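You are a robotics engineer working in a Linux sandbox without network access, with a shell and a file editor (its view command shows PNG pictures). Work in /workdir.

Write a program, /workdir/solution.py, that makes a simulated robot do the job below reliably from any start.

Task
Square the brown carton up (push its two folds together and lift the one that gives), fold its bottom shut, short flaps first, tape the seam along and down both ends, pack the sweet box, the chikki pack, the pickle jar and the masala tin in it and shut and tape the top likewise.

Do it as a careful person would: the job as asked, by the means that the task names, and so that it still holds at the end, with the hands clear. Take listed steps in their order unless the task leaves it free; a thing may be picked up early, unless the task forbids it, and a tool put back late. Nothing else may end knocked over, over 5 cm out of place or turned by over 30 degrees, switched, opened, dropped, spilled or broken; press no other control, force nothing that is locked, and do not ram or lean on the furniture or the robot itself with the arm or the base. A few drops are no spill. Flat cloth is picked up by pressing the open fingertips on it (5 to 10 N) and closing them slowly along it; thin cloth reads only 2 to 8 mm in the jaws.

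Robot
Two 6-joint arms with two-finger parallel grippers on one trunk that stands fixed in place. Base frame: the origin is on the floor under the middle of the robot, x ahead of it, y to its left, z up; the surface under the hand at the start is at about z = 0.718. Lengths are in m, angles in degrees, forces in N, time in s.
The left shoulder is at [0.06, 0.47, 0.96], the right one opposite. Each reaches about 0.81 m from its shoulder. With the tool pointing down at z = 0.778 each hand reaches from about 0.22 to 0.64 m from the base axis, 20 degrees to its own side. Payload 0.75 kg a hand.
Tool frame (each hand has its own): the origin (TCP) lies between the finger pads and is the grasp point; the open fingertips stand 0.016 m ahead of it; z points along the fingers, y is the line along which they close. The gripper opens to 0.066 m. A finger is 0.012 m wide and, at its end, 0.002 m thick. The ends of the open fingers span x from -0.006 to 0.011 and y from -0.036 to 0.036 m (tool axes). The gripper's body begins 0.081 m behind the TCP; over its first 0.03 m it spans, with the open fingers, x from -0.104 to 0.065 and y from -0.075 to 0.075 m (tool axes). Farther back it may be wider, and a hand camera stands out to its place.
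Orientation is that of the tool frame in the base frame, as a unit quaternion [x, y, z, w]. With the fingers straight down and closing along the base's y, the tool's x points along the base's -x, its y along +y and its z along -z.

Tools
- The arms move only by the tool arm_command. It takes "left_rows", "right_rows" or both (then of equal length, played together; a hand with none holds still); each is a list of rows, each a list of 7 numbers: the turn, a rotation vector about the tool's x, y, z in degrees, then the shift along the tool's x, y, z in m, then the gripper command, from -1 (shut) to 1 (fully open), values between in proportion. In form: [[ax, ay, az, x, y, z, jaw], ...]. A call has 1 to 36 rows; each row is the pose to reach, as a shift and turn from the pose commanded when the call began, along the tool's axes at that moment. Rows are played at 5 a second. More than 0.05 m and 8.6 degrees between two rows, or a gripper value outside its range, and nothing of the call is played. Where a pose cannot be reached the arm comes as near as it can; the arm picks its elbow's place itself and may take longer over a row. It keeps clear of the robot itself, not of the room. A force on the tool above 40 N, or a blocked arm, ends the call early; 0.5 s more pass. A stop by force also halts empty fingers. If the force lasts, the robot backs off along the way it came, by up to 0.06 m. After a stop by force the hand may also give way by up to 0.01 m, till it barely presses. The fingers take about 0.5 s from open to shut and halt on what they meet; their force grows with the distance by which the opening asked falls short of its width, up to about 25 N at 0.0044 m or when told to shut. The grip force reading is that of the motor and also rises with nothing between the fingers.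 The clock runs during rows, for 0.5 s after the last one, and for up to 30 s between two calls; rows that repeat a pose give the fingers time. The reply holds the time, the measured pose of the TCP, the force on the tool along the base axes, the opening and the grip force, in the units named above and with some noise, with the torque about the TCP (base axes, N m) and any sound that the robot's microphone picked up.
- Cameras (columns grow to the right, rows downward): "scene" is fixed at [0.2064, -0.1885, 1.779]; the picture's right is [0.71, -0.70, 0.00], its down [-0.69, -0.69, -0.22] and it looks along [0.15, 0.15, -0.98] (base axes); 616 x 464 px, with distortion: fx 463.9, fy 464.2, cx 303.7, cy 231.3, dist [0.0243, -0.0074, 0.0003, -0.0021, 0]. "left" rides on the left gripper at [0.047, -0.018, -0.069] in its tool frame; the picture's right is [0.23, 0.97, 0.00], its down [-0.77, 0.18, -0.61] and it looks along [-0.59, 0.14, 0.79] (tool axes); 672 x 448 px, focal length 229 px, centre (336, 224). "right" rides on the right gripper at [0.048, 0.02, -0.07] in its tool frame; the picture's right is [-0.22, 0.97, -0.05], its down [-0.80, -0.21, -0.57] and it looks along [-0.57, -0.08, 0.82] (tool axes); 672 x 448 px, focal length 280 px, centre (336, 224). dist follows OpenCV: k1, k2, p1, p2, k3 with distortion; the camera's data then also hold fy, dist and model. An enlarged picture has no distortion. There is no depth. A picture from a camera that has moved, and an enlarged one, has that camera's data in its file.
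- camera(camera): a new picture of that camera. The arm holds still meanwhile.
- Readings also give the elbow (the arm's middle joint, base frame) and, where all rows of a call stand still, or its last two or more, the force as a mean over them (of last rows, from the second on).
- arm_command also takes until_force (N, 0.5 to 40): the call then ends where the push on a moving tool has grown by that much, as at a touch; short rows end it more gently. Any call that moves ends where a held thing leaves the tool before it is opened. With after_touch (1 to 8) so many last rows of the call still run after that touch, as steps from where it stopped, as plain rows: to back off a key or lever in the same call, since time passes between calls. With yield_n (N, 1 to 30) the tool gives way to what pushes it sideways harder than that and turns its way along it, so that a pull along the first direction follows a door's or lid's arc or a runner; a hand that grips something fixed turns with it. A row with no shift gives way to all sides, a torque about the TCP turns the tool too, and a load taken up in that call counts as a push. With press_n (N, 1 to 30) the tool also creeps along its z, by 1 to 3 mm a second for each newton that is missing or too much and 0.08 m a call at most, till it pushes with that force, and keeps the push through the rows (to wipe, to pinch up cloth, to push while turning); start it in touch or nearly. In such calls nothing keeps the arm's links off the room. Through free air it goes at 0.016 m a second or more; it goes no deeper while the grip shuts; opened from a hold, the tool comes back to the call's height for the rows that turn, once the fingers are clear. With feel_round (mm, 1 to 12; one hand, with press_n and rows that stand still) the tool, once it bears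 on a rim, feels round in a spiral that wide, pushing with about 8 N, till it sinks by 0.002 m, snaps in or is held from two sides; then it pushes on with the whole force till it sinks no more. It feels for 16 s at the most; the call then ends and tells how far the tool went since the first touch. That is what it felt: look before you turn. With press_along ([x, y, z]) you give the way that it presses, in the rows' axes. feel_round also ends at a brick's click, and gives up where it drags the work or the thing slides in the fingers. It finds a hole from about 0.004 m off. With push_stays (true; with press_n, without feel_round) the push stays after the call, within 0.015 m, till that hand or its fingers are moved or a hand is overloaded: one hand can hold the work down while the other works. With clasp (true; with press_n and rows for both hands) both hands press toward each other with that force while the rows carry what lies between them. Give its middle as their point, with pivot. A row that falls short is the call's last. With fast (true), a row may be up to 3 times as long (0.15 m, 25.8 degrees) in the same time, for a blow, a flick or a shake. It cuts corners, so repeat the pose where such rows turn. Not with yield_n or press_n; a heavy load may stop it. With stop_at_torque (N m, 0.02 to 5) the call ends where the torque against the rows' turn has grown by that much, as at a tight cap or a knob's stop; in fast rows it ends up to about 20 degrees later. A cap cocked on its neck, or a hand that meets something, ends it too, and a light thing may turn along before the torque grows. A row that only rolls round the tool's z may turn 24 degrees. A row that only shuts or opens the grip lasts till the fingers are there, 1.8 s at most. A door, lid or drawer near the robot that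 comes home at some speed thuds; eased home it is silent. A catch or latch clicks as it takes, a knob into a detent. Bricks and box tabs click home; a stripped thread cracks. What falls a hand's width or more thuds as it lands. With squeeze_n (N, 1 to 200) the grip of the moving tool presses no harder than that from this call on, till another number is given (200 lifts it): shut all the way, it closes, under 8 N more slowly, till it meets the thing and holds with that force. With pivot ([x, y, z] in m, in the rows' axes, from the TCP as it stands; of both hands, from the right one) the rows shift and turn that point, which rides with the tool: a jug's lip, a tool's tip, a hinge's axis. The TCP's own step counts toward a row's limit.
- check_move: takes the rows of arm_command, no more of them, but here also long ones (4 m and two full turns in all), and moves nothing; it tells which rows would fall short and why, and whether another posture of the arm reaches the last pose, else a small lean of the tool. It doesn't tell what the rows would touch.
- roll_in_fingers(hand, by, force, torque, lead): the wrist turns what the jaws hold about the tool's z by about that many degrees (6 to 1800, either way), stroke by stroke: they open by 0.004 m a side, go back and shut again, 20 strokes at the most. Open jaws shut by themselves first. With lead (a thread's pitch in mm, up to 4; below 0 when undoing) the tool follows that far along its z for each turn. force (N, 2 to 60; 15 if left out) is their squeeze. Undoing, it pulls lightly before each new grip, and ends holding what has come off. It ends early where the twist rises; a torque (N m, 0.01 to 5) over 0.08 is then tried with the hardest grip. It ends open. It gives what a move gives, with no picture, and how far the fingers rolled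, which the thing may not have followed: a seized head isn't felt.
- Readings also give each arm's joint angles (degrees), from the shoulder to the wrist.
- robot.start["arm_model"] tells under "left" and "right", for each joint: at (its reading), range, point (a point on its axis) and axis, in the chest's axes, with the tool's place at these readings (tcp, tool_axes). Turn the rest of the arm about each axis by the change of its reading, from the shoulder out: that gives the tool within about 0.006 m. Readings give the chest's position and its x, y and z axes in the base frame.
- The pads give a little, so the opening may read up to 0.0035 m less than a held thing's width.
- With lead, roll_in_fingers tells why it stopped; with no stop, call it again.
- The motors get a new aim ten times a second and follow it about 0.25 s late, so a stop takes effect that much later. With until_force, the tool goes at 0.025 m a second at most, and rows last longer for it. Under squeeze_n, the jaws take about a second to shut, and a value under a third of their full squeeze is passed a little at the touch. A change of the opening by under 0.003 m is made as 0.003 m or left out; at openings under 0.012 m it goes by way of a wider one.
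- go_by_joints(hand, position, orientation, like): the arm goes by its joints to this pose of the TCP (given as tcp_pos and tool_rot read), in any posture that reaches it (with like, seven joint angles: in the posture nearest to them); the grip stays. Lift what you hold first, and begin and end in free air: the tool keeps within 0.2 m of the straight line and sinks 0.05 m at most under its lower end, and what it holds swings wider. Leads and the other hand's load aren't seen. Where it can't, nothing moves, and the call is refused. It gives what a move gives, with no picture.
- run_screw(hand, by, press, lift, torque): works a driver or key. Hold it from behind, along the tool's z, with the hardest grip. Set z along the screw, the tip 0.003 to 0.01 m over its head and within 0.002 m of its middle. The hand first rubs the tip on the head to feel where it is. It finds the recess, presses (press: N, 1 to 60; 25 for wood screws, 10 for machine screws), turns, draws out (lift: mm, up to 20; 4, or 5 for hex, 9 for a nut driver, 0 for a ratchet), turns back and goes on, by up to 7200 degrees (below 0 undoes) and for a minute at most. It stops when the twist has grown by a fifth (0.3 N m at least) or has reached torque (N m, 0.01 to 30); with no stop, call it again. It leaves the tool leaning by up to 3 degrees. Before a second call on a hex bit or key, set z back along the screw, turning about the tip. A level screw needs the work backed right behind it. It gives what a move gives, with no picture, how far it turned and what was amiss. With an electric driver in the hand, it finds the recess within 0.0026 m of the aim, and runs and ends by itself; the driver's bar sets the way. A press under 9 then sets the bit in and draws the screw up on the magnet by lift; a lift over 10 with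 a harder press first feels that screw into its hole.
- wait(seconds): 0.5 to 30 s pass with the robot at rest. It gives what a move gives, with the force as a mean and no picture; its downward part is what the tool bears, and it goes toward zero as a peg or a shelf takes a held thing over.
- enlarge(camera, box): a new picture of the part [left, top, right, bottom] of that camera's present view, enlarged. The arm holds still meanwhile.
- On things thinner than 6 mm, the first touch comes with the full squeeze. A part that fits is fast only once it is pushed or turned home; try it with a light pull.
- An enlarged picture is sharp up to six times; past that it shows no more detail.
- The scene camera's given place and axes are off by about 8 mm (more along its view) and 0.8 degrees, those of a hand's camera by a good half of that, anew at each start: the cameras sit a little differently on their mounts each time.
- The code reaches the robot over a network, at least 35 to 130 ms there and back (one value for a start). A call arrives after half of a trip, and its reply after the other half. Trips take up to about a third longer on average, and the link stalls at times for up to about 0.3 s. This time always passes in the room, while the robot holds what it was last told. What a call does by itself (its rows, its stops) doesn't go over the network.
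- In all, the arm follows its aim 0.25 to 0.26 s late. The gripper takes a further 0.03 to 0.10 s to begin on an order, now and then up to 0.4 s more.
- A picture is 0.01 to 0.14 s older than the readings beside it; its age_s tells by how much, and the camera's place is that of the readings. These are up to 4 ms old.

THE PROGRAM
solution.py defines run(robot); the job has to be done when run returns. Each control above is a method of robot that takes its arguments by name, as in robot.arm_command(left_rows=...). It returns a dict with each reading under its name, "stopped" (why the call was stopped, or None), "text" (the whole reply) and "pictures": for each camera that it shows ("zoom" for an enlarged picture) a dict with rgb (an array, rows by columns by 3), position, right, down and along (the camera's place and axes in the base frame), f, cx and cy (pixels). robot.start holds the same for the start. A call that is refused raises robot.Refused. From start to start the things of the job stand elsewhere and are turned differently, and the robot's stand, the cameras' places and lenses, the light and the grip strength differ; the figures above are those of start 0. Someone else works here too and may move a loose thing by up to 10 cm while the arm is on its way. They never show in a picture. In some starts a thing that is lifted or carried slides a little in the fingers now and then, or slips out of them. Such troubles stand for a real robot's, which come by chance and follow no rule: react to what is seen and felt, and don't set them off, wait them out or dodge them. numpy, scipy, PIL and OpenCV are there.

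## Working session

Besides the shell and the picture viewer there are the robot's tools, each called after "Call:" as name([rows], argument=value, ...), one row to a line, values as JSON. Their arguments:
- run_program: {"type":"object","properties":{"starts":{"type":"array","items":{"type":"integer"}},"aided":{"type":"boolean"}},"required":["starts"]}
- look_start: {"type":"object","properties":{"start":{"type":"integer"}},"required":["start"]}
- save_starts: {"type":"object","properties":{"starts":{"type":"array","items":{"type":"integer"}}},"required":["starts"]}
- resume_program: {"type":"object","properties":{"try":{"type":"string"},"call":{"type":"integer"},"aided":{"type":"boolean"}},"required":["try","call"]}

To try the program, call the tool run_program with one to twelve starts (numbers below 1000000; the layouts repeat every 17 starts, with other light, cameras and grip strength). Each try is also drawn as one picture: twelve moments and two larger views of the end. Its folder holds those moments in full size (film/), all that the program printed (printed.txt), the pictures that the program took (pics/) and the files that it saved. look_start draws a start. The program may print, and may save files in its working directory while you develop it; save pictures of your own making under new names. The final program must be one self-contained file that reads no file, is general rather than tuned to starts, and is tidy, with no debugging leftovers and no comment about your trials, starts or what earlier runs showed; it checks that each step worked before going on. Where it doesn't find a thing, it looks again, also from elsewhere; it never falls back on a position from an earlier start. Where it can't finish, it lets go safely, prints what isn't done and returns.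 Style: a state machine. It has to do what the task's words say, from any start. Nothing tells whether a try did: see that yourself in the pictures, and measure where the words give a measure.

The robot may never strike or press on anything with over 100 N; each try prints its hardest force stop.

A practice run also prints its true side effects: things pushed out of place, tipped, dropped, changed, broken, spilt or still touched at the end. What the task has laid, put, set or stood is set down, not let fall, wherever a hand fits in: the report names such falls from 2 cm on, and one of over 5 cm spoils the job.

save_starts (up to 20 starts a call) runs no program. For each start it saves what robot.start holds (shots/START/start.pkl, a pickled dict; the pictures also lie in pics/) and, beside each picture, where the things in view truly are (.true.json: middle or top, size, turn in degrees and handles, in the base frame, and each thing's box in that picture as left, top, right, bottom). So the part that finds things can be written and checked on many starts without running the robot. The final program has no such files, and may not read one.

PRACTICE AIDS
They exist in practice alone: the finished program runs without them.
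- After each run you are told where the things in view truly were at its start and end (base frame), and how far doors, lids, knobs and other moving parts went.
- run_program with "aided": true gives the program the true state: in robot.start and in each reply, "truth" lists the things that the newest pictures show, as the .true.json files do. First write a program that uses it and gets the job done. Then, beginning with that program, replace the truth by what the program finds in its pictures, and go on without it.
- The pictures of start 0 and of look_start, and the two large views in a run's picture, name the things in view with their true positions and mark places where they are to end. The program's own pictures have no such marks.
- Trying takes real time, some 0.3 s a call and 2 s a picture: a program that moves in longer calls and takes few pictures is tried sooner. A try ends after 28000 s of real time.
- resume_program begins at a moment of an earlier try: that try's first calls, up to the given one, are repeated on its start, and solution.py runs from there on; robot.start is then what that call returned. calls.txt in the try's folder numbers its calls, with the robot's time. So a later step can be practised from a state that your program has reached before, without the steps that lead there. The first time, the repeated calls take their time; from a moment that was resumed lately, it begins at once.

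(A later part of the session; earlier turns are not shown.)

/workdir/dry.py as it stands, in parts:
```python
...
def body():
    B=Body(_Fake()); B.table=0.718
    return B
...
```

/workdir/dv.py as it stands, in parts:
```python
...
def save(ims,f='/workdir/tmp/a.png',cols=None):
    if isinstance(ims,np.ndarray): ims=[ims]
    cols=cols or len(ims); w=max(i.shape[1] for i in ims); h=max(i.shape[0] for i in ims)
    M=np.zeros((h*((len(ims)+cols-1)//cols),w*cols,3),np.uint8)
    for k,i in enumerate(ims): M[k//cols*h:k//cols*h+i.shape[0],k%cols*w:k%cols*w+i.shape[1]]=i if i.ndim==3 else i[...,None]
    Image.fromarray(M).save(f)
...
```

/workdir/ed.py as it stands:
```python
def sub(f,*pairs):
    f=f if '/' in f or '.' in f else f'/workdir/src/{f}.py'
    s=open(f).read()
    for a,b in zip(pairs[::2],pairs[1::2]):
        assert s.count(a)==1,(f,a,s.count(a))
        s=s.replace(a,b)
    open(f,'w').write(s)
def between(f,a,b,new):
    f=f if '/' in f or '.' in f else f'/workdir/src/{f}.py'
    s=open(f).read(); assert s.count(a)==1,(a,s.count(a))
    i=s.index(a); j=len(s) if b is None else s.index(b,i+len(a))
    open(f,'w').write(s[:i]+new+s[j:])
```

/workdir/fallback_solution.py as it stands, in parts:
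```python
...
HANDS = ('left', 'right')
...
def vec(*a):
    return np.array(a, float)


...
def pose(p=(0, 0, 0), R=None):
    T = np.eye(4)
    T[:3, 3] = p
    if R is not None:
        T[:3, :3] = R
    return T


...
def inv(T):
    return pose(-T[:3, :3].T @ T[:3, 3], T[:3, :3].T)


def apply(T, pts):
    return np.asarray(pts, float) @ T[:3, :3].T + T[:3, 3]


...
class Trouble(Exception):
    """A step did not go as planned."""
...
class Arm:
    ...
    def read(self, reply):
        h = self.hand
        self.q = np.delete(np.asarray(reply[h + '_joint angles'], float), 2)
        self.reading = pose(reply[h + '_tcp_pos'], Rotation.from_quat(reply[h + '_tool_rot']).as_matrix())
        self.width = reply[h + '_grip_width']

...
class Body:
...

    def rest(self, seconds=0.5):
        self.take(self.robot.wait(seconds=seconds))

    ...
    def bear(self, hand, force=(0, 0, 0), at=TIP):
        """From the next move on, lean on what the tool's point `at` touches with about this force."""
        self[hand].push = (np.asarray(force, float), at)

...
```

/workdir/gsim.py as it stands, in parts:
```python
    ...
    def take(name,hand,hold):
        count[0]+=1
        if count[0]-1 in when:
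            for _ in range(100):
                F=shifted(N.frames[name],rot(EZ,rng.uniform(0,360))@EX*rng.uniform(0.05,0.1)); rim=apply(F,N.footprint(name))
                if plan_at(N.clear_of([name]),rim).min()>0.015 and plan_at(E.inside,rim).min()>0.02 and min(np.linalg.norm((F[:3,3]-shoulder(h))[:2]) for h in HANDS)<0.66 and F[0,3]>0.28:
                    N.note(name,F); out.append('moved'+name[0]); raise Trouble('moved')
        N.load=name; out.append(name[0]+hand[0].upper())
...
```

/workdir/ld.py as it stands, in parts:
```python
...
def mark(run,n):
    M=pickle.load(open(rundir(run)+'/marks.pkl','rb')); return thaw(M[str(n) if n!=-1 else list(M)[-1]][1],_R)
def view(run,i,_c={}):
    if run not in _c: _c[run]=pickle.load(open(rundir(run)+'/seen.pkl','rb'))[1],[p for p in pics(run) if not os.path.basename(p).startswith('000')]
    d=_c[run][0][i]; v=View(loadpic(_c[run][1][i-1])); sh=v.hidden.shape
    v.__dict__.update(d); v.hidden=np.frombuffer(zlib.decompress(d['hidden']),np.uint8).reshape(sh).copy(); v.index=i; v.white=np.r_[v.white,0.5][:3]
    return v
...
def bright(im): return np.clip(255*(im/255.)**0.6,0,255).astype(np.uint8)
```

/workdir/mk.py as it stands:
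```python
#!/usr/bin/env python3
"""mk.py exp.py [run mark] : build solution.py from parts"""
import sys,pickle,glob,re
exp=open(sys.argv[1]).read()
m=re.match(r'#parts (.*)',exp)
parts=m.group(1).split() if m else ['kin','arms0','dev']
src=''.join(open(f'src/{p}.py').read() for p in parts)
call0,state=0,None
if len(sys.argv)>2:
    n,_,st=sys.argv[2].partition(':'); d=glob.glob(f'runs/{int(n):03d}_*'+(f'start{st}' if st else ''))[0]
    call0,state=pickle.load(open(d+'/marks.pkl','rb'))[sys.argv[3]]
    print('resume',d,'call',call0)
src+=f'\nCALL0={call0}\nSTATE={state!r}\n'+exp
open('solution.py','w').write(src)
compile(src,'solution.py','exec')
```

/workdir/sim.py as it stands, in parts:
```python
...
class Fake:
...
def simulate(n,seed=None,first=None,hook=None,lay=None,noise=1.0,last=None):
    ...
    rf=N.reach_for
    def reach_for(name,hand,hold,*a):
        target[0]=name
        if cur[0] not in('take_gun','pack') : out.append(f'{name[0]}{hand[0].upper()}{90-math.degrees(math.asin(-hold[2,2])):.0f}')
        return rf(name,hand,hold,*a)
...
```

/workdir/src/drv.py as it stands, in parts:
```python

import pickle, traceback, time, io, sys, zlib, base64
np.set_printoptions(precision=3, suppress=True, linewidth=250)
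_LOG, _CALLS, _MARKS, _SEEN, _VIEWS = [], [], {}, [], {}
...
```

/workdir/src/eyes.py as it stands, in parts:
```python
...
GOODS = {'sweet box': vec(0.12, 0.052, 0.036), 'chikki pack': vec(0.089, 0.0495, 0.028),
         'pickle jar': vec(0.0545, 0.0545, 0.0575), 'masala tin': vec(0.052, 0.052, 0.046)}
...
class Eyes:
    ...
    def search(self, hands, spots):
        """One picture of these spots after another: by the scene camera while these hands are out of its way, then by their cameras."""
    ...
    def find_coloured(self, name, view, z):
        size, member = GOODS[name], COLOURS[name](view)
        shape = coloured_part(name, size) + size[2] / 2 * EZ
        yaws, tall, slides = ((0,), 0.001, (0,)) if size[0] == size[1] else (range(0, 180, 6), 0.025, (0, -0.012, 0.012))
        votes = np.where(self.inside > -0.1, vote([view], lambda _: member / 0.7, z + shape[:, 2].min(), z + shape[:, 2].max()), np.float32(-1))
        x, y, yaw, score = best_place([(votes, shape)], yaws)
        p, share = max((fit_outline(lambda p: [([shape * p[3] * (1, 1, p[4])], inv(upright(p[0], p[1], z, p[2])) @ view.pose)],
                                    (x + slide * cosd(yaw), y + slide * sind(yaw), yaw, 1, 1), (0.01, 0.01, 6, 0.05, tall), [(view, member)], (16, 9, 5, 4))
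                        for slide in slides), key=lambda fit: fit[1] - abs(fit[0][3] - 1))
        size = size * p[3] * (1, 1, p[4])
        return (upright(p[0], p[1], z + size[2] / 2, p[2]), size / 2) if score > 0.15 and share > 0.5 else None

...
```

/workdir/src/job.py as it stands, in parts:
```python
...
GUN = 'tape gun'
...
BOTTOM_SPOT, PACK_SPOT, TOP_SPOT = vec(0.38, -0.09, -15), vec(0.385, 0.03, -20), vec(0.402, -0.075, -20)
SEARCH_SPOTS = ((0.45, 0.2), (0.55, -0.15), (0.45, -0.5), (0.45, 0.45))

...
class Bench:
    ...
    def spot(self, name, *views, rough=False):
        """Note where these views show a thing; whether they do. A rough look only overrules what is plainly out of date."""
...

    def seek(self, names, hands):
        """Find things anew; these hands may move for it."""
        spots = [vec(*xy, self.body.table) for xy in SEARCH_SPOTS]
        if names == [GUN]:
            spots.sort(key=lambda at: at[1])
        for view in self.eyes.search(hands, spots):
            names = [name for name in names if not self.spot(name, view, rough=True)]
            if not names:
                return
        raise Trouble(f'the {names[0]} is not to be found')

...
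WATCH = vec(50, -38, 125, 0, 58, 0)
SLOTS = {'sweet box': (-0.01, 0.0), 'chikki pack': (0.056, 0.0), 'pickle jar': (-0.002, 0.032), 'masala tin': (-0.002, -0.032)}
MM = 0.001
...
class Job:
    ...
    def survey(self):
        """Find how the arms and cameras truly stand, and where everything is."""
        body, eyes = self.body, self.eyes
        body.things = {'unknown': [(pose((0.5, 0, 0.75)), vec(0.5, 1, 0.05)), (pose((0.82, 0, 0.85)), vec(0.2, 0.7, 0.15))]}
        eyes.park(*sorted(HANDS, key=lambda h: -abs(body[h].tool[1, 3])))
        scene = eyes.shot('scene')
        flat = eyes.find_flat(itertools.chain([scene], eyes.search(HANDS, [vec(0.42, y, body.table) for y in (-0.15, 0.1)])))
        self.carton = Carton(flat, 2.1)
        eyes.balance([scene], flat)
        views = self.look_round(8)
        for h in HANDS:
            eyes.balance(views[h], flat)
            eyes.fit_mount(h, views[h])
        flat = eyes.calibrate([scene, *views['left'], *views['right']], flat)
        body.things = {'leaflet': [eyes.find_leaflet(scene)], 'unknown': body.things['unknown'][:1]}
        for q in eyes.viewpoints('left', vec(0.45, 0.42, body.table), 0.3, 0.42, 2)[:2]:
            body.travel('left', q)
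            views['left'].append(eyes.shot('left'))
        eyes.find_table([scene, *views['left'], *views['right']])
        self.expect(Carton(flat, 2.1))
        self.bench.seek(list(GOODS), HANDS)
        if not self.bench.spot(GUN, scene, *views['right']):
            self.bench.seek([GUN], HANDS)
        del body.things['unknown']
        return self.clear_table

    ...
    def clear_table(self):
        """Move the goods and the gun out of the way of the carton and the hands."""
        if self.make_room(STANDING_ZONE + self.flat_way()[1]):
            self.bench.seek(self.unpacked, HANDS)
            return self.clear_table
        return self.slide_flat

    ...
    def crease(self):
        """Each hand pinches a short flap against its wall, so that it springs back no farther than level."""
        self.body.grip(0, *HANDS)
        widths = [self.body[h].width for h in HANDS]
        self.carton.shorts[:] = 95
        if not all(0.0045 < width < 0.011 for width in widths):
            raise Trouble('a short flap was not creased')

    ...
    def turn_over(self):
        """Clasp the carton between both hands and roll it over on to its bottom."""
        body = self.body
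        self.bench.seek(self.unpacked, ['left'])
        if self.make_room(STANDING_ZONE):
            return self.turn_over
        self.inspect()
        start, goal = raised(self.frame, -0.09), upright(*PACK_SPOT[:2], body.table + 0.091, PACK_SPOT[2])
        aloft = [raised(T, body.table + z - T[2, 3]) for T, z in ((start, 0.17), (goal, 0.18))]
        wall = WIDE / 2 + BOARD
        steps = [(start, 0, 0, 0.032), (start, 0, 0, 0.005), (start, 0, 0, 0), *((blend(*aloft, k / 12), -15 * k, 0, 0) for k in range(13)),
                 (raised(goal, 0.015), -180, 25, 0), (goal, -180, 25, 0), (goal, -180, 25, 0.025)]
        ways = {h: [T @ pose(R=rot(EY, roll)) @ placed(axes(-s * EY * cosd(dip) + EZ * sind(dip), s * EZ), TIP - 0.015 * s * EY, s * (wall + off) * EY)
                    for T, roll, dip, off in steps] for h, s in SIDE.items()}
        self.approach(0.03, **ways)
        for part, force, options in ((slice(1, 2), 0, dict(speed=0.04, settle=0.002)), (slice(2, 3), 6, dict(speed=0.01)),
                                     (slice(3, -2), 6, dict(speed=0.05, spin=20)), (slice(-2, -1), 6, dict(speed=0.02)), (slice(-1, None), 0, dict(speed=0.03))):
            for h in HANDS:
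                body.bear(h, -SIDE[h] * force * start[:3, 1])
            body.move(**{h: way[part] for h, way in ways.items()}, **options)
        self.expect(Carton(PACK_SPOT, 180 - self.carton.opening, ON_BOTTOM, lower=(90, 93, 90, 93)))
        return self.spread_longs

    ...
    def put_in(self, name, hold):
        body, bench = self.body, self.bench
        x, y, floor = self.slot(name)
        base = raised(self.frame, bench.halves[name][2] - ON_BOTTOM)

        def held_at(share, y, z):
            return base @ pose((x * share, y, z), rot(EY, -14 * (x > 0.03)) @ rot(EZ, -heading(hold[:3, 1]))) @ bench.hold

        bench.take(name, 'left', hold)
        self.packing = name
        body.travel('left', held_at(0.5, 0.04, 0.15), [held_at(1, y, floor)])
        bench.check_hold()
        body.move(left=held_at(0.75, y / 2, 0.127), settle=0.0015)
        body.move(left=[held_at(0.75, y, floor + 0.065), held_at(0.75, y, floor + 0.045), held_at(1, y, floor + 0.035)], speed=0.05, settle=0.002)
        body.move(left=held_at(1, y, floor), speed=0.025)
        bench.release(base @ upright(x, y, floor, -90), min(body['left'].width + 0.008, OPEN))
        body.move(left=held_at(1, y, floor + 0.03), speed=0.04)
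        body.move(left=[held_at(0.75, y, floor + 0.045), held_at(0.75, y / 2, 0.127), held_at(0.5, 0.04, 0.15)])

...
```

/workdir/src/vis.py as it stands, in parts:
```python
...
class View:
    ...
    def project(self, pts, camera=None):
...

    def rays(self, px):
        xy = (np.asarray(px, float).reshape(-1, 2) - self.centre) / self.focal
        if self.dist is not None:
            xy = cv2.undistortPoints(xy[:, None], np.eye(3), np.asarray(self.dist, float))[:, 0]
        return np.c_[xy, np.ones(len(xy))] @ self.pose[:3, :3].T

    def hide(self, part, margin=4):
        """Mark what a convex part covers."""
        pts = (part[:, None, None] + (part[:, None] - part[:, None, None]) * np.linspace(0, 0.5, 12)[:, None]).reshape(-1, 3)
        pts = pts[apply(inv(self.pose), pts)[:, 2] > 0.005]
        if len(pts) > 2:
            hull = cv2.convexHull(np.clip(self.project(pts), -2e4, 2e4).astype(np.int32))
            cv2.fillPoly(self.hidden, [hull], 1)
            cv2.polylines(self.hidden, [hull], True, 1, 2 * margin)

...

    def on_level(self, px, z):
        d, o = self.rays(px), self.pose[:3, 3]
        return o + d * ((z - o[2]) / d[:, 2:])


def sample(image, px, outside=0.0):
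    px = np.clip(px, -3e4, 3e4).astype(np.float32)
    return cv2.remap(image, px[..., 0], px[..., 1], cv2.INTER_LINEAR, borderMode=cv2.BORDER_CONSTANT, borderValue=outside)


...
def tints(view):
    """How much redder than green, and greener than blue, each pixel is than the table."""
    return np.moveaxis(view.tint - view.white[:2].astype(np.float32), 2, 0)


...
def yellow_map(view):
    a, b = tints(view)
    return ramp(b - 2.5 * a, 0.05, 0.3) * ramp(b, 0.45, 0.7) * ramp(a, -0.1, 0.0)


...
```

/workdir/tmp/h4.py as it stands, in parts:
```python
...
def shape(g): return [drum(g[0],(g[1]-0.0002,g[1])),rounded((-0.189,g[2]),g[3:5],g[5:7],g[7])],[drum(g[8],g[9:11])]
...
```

View /workdir/tmp/a.png

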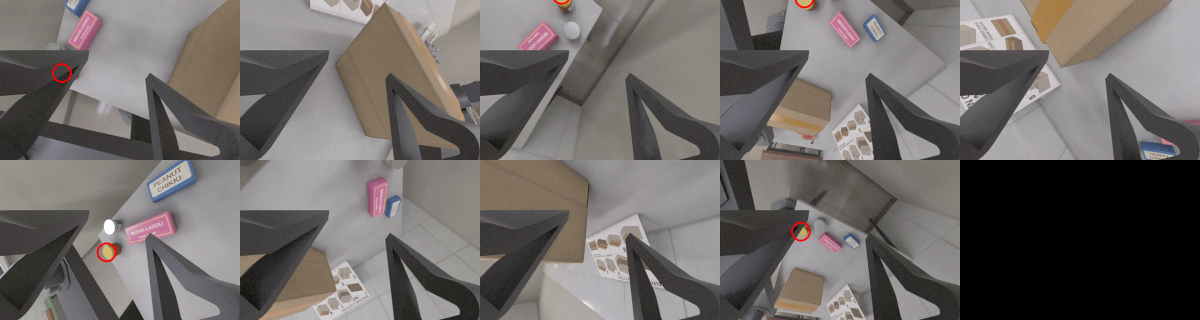

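```bash
cd /workdir && export OMP_NUM_THREADS=1 OPENBLAS_NUM_THREADS=1 && python3 - <<'E'
exec(open('ld.py').read())
run=(76,111); J=mark(run,-1)[0]; E=J.eyes
v=view(run,147); m=yellow_map(v); a,b=tints(v)
print(v.hidden[250:270,290:310].mean(), m[250:270,290:310].mean(), a[259,298],b[259,298], v.rgb[259,298], v.white)
fit=fit_outline
def f(*a,**k):
    r=fit(*a,**k); print(a[1],r); return r
fit_outline=f
bp=best_place
def g(*a):
    r=bp(*a); print(r); return r
best_place=g
E.find_coloured('pickle jar',v,J.body.table); print(J.bench.frames['pickle jar'][:3,3])
E
cat tmp/gev.py | head -40; cat tmp/gev.sh
```

```text
0.0 0.9670538 0.18075629 0.79742855 [186. 150.  67.] [ 0.029 -0.019  0.509]
(np.float64(0.3520000000000002), np.float64(0.32800000000000107), 0.0, 0.14630813896656036)
(np.float64(0.3520000000000002), np.float64(0.32800000000000107), 0.0, 1, 1) (array([0.349, 0.331, 0.325, 0.934, 1.   ]), 1.0)
[0.348 0.332 0.75 ]
"""gev.py part(0/1) : goods detector over recorded spots"""
exec(open('/workdir/ld.py').read())
RUNS=[(69,103),(69,106)]+[(70,s) for s in (102,104,105,107,108,109,111,112,113,116,117)]
def cases(run):
    J=mark(run,1)[0]; C=seen(run,'find_carton'); last={}
    for c,st,(a,r,table,gauge,truth,fresh,tools) in seen(run,'spot'):
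        name,views,before=a
        if name==GUN: continue
        t=next((t for n,t in truth.items() if TRUE_NAMES[name] in n and 'foot_top_z' in t),None)
        if t is None: continue
        T=gauge@upright(*t['centre'],t['yaw']); v=view(run,views[0])
        key=(name,st,tuple(np.round(T[:2,3],2)),tuple(np.round(v.pose[:3,3],2)),tuple(v.centre.round()))
        if key in last: continue
        last[key]=1
        cs=[x[2][1] for x in C if x[0]<=c]; J.body.table=table; J.expect(cs[-1] if cs else J.carton)
        yield J,name,v,before,r,T
def err(name,F,T):
    if F is None: return None
    return round(1000*np.linalg.norm((F-T)[:2,3]),1), 0 if is_round(name) else round(abs((heading(F[:3,0])-heading(T[:3,0])+90)%180-90),1)
if __name__=='__main__' and len(sys.argv)>1:
    out=[]
    for run in RUNS[int(sys.argv[1])::2]:
        for J,name,v,before,r,T in cases(run):
            if len(sys.argv)>2 and name[0] not in sys.argv[2]: continue
            f=J.eyes.find_good(name,v,None if before is None else before[:3,3])
            out.append((run,v.index,v.camera,name,round(np.linalg.norm(v.pose[:3,3]-T[:3,3]),2),err(name,r,T),err(name,f and f[0],T)))
    pickle.dump(out,open(f'/workdir/tmp/gev{sys.argv[1]}.pkl','wb'))
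cd /workdir; export OMP_NUM_THREADS=1 OPENBLAS_NUM_THREADS=1
python3 tmp/gev.py 0 $1 & python3 tmp/gev.py 1 $1; wait
python3 - <<'P' | sed 's/np.float64//g'
import pickle,numpy as np
O=sum((pickle.load(open(f'/workdir/tmp/gev{i}.pkl','rb')) for i in (0,1)),[])
for name in sorted({o[3] for o in O}):
    for kind,f in (('scene',lambda o:o[2]=='scene'),('far',lambda o:o[2]!='scene' and o[4]>0.22),('hover',lambda o:o[4]<=0.22)):
        S=[o for o in O if o[3]==name and f(o)]
        print(name,kind,len(S),*[f"| n{len(e)} "+(str(np.percentile(e,(50,95,100)).round(1)) if e else '') for k in (5,6) for e in [[o[k][0] for o in S if o[k]]]])
for o in O:
    if o[6] and (o[6][0]>(5 if o[4]<0.22 else 12) or o[6][1]>4) or (o[5] or o[4]<0.22) and not o[6]: print(*o)
P
```

```bash
cd /workdir && cp -r src old/src_076 && python3 - <<'E'
exec(open('ed.py').read())
between('job','    def seek(self, names, hands):','    def reach_for(', '''    def seek(self, names, hands=HANDS):
        """Find things anew, beginning where each was last seen; these hands may move for it."""
        spots = [vec(*xy, self.body.table) for xy in SEARCH_SPOTS]
        while names:
            sought = names[0]
            first = self.frames[sought][:3, 3] if sought in self.frames else vec(0.45, -0.5 if sought == GUN else 0.2, self.body.table)
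            for view in self.eyes.search(hands, sorted([first, *spots], key=lambda at: np.linalg.norm(at - first))):
                names = [name for name in names if not self.spot(name, view, rough=True)]
                if sought not in names:
                    break
            else:
                raise Trouble(f'the {sought} is not to be found')

''')
sub('job',"SEARCH_SPOTS = ((0.45, 0.2), (0.55, -0.15), (0.45, -0.5), (0.45, 0.45))","SEARCH_SPOTS = ((0.45, 0.4), (0.45, 0.1), (0.55, -0.2), (0.45, -0.55))",
 "self.bench.seek(list(GOODS), HANDS)","self.bench.seek(list(GOODS))",
 "self.bench.seek([GUN], HANDS)","self.bench.seek([GUN])",
 "self.bench.seek(self.unpacked, HANDS)","self.bench.seek(self.unpacked)",
 "        self.bench.seek(self.unpacked, ['left'])\n        if self.make_room","        self.bench.seek(self.unpacked)\n        if self.make_room",
 "        bench.seek(self.unpacked, ['left'])","        bench.seek(self.unpacked)",
 "0.0045 < width < 0.011","0.0045 < width < 0.018",
 "'chikki pack': (0.056, 0.0)","'chikki pack': (0.053, 0.0)",
 "        body, bench = self.body, self.bench\n        for h in HANDS:\n            body.bear(h)\n            if bench.load and bench.hand == h and","        body, bench = self.body, self.bench\n        body.rest()\n        for h in HANDS:\n            body.bear(h)\n            if bench.load and bench.hand == h and")
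sub('arms',"    def rest(self, seconds=0.5):\n        self.take(self.robot.wait(seconds=seconds))","    def rest(self):\n        self.take(self.robot.wait(seconds=1))")
sub('eyes',"if score > 0.15 and share > 0.5 else None","if share > 0.5 and score > 0.3 * (1 - share) else None")
between('vis','    def rays(self, px):','    def hide(self','')
sub('vis','''
    def on_level(self, px, z):
        d, o = self.rays(px), self.pose[:3, 3]
        return o + d * ((z - o[2]) / d[:, 2:])
''','')
E
cat > exp/j.py <<'E'
#parts kin vis arms eyes job drv
def setup(J, spy): return None
def stop(J, name, troubles): return troubles >= 7 or (name not in ('clear_table', 'pack') and J.visits[name] >= 5)
E
sed -n 1,93p src/vis.py; cat src/main.py; python3 -m pyflakes --version
```

```text
# ---------------------------------------------------------------- shapes

LONG, WIDE, BOARD, FLAP = 0.22, 0.15, 0.0037, 0.0755
LONG_RIM, SHORT_RIM = 0.0557, 0.0518
ON_FLAPS, ON_BOTTOM = 2 * LONG_RIM + FLAP, 2 * LONG_RIM + 0.0025


def block(xs, ys, zs):
    return np.array([(x, y, z) for x in xs for y in ys for z in zs], float)


def drum(radius, zs, centre=(0.0, 0.0), n=28):
    a = np.arange(n) * 2 * math.pi / n
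    ring = np.c_[np.cos(a), np.sin(a)] * radius + centre
    return np.vstack([np.c_[ring, np.full(n, z)] for z in zs])


def rounded(xs, ys, zs, radius):
    core = block(*[(lo + radius, hi - radius) for lo, hi in (xs, ys, zs)])
    return np.vstack([core + np.sign(core - core.mean(0)) * unit(d) * radius for d in block((0, 1), (0, 1), (0, 1))[1:]])


def corners(box):
    return apply(box[0], block((-1, 1), (-1, 1), (-1, 1)) * box[1])


def carton_parts(opening=90.0, top=(0, 0, 0, 0), bottom=(0, 0, 0, 0)):
    """The four walls, four top flaps and four bottom flaps, as corner sets.

    The frame is that of the squared carton: origin in its middle, x along the seam, z to the top.
    The order is +y, +x, -y, -x; the +y wall stays put as the opening angle changes."""
    rise = vec(cosd(opening), -sind(opening), 0) * WIDE
    a, b = vec(-LONG / 2, WIDE / 2, 0), vec(LONG / 2, WIDE / 2, 0)
    folds = [a, b, b + rise, a + rise, a]
    walls, tops, bottoms = [], [], []
    for i in range(4):
        along = unit(folds[i + 1] - folds[i])
        T = pose((folds[i] + folds[i + 1]) / 2, np.column_stack([along, (-along[1], along[0], 0), EZ]))
        half, rim = ((LONG / 2, LONG_RIM), (WIDE / 2, SHORT_RIM))[i % 2]
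        walls.append(apply(T, block((-half - 0.0005, half + 0.0005), (0, BOARD), (-rim, rim))))
        leaf = block((0.003 - half, half - 0.003), (-BOARD / 2, BOARD / 2), (0, FLAP))
        for out, angle, up in ((tops, top[i], 1), (bottoms, bottom[i], -1)):
            out.append(apply(T, (leaf @ rot(EX, angle).T + (0, BOARD / 2, rim)) * (1, 1, up)))
    return walls + tops + bottoms


def lying(x, y, yaw, table):
    """The carton's frame when its +y wall lies on the table with its middle at x, y."""
    return pose((x, y, table + BOARD + WIDE / 2), rot(EZ, yaw) @ rot(EX, -90))


def box_of(part):
    """The pose and half sizes of a block, from its corners."""
    edges = part[[4, 2, 1]] - part[0]
    size = np.linalg.norm(edges, axis=1)
    return pose(part.mean(0), edges.T / size), size / 2


class Carton:
    """Where the carton is and how it is folded; rim is the height of its rim, or 0 while it lies on its side."""

    def __init__(self, place, opening, rim=0.0, upper=(0, 0, 0, 0), lower=(0, 0, 0, 0)):
        self.state, self.rim = np.r_[place, opening, upper, lower].astype(float), rim
        self.longs_bent = self.shorts_bent = False

    place = property(lambda self: self.state[:3])
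    opening = property(lambda self: self.state[3])
    longs = property(lambda self: self.state[4:8:2])
    shorts = property(lambda self: self.state[5:8:2])

    def frame(self, table):
        """Standing: the middle of the rim, x along the seam. Lying: under the lower long wall, x to the fold that gives."""
        x, y, yaw = self.place
        return upright(x, y, table + self.rim, yaw)

    def parts(self, table, state=None):
        x, y, yaw, opening, *flaps = self.state if state is None else state
        parts = np.array(carton_parts(opening, flaps[:4], flaps[4:]))
        if not self.rim:
            return apply(lying(x, y, yaw, table), parts)
        return apply(upright(x, y, table + self.rim - LONG_RIM, yaw), parts - parts[:4].mean((0, 1)))

    def near(self, place, distance, angle):
        return np.linalg.norm(self.place[:2] - place[:2]) < distance and abs(wrap(self.place[2] - place[2])) < angle


# ---------------------------------------------------------------- pictures

class View:
    """A picture with its camera."""



def run(robot):
    job = Job(robot)
    state = job.survey
    while state:
        state = job.step(state)
    undone = [step for step in STEPS if step not in job.done]
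    print('Not done: ' + ', '.join(undone) if undone else 'The carton is packed and taped.')
python3.13: No module named pyflakes
```

```bash
cd /workdir; cat > build.sh <<'E'
#!/bin/bash
# builds the final solution.py and lists names that are never used
cd /workdir; cat src/{kin,vis,arms,eyes,job,main}.py > ${1:-solution.py}
python3 - ${1:-solution.py} <<'P'
import ast,sys,collections
src=open(sys.argv[1]).read(); t=ast.parse(src); use=collections.Counter()
for n in ast.walk(t):
    if isinstance(n,ast.Name) and isinstance(n.ctx,ast.Load): use[n.id]+=1
    if isinstance(n,ast.Attribute) and isinstance(n.ctx,ast.Load): use[n.attr]+=1
for n in ast.walk(t):
    names=[n.name] if isinstance(n,(ast.FunctionDef,ast.ClassDef)) else [n.id] if isinstance(n,ast.Name) else [n.attr] if isinstance(n,ast.Attribute) else [a.asname or a.name for a in n.names] if isinstance(n,(ast.Import,ast.ImportFrom)) else []
    for k in names:
        if not use[k] and k not in('_','run') and not k.startswith('__'): print('unused',k,n.lineno)
    if isinstance(n,ast.FunctionDef):
        loads={m.id for m in ast.walk(n) if isinstance(m,ast.Name) and isinstance(m.ctx,ast.Load)}
        for k in {m.id for m in ast.walk(n) if isinstance(m,ast.Name)}|{a.arg for a in n.args.args}:
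            if k not in loads and k not in('_','self'): print('unused local',k,n.name)
print(len(src.splitlines()),'lines, longest',max(map(len,src.splitlines())), sum(len(l)>140 for l in src.splitlines()),'over 140')
P
E
chmod +x build.sh; ./build.sh tmp/final.py; sed -n 1,30p src/kin.py
```

```text
unused optimize 8
2157 lines, longest 165 30 over 140
import collections
import copy
import itertools
import math

import cv2
import numpy as np
from scipy import ndimage, optimize
from scipy.spatial.transform import Rotation

HANDS = ('left', 'right')
SIDE = {'left': 1.0, 'right': -1.0}
EX, EY, EZ = np.eye(3)


# ---------------------------------------------------------------- geometry

def vec(*a):
    return np.array(a, float)


def unit(v):
    v = np.asarray(v, float)
    return v / np.linalg.norm(v)


def sind(a):
    return math.sin(math.radians(a))
```

```bash
cd /workdir && export OMP_NUM_THREADS=1 OPENBLAS_NUM_THREADS=1 && python3 - <<'E'
exec(open('ed.py').read())
sub('kin',"from scipy import ndimage, optimize","from scipy import ndimage")
sub('drv',"import pickle, traceback, time, io, sys, zlib, base64","import pickle, traceback, time, io, sys, zlib, base64\nfrom scipy import optimize")
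E
python3 sim.py "[0,9]" | head -3; python3 - <<'E'
exec(open('ld.py').read())
# a rectified view of the leaflet from two starts
ims=[]
for run in ((76,108),(75,118)):
    J=mark(run,1)[0]; B,half=J.body.things['leaflet'][0]
    g=np.stack(np.meshgrid(np.linspace(-0.215,0.215,520),np.linspace(0.17,-0.17,400)),-1); P=apply(B,np.dstack([g,np.full(g.shape[:2],0.05)]))
    best=None
    for i in range(1,75):
        v=view(run,i); px=v.project(P); vis=1-sample(v.hidden,px,1); 
        if apply(inv(v.pose),P)[...,2].min()<0.02: continue
        sc=vis.mean()**3*cv2.contourArea(np.float32([px[0,0],px[0,-1],px[-1,-1],px[-1,0]]))**0.5
        if best is None or sc>best[0]: best=(sc,bright(sample(v.rgb,px)))
    ims.append(best[1])
save(ims,cols=2)
E
```

```text
(0, None) 892s drags 1 pack 5 sL0 cL0 mL0
(9, None) 956s drags 1 pack 5 sL0 cL30 pL0 mL0 tR0 tR0
slack elbow |q5| platform leaflet arm
```

View /workdir/tmp/a.png

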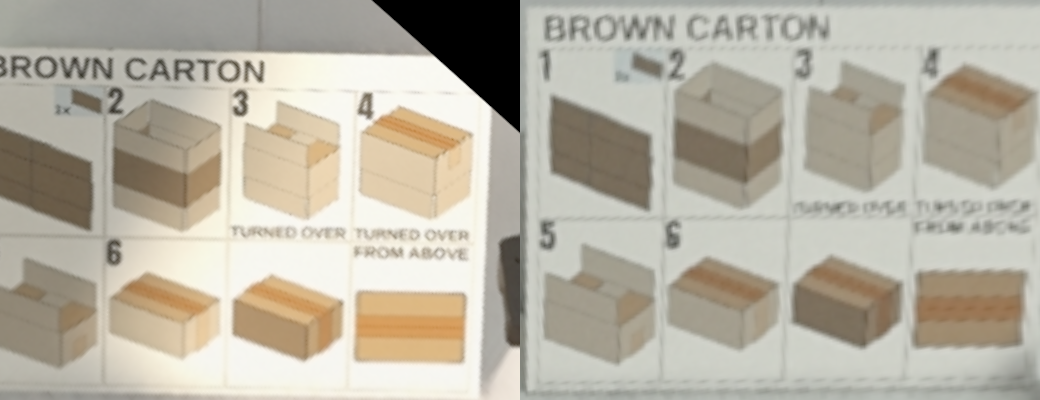

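```bash
cd /workdir && ./mk.py exp/j.py && cp tmp/final.py fallback_solution.py && ./build.sh fallback_solution.py
```

```text
2157 lines, longest 165 30 over 140
```

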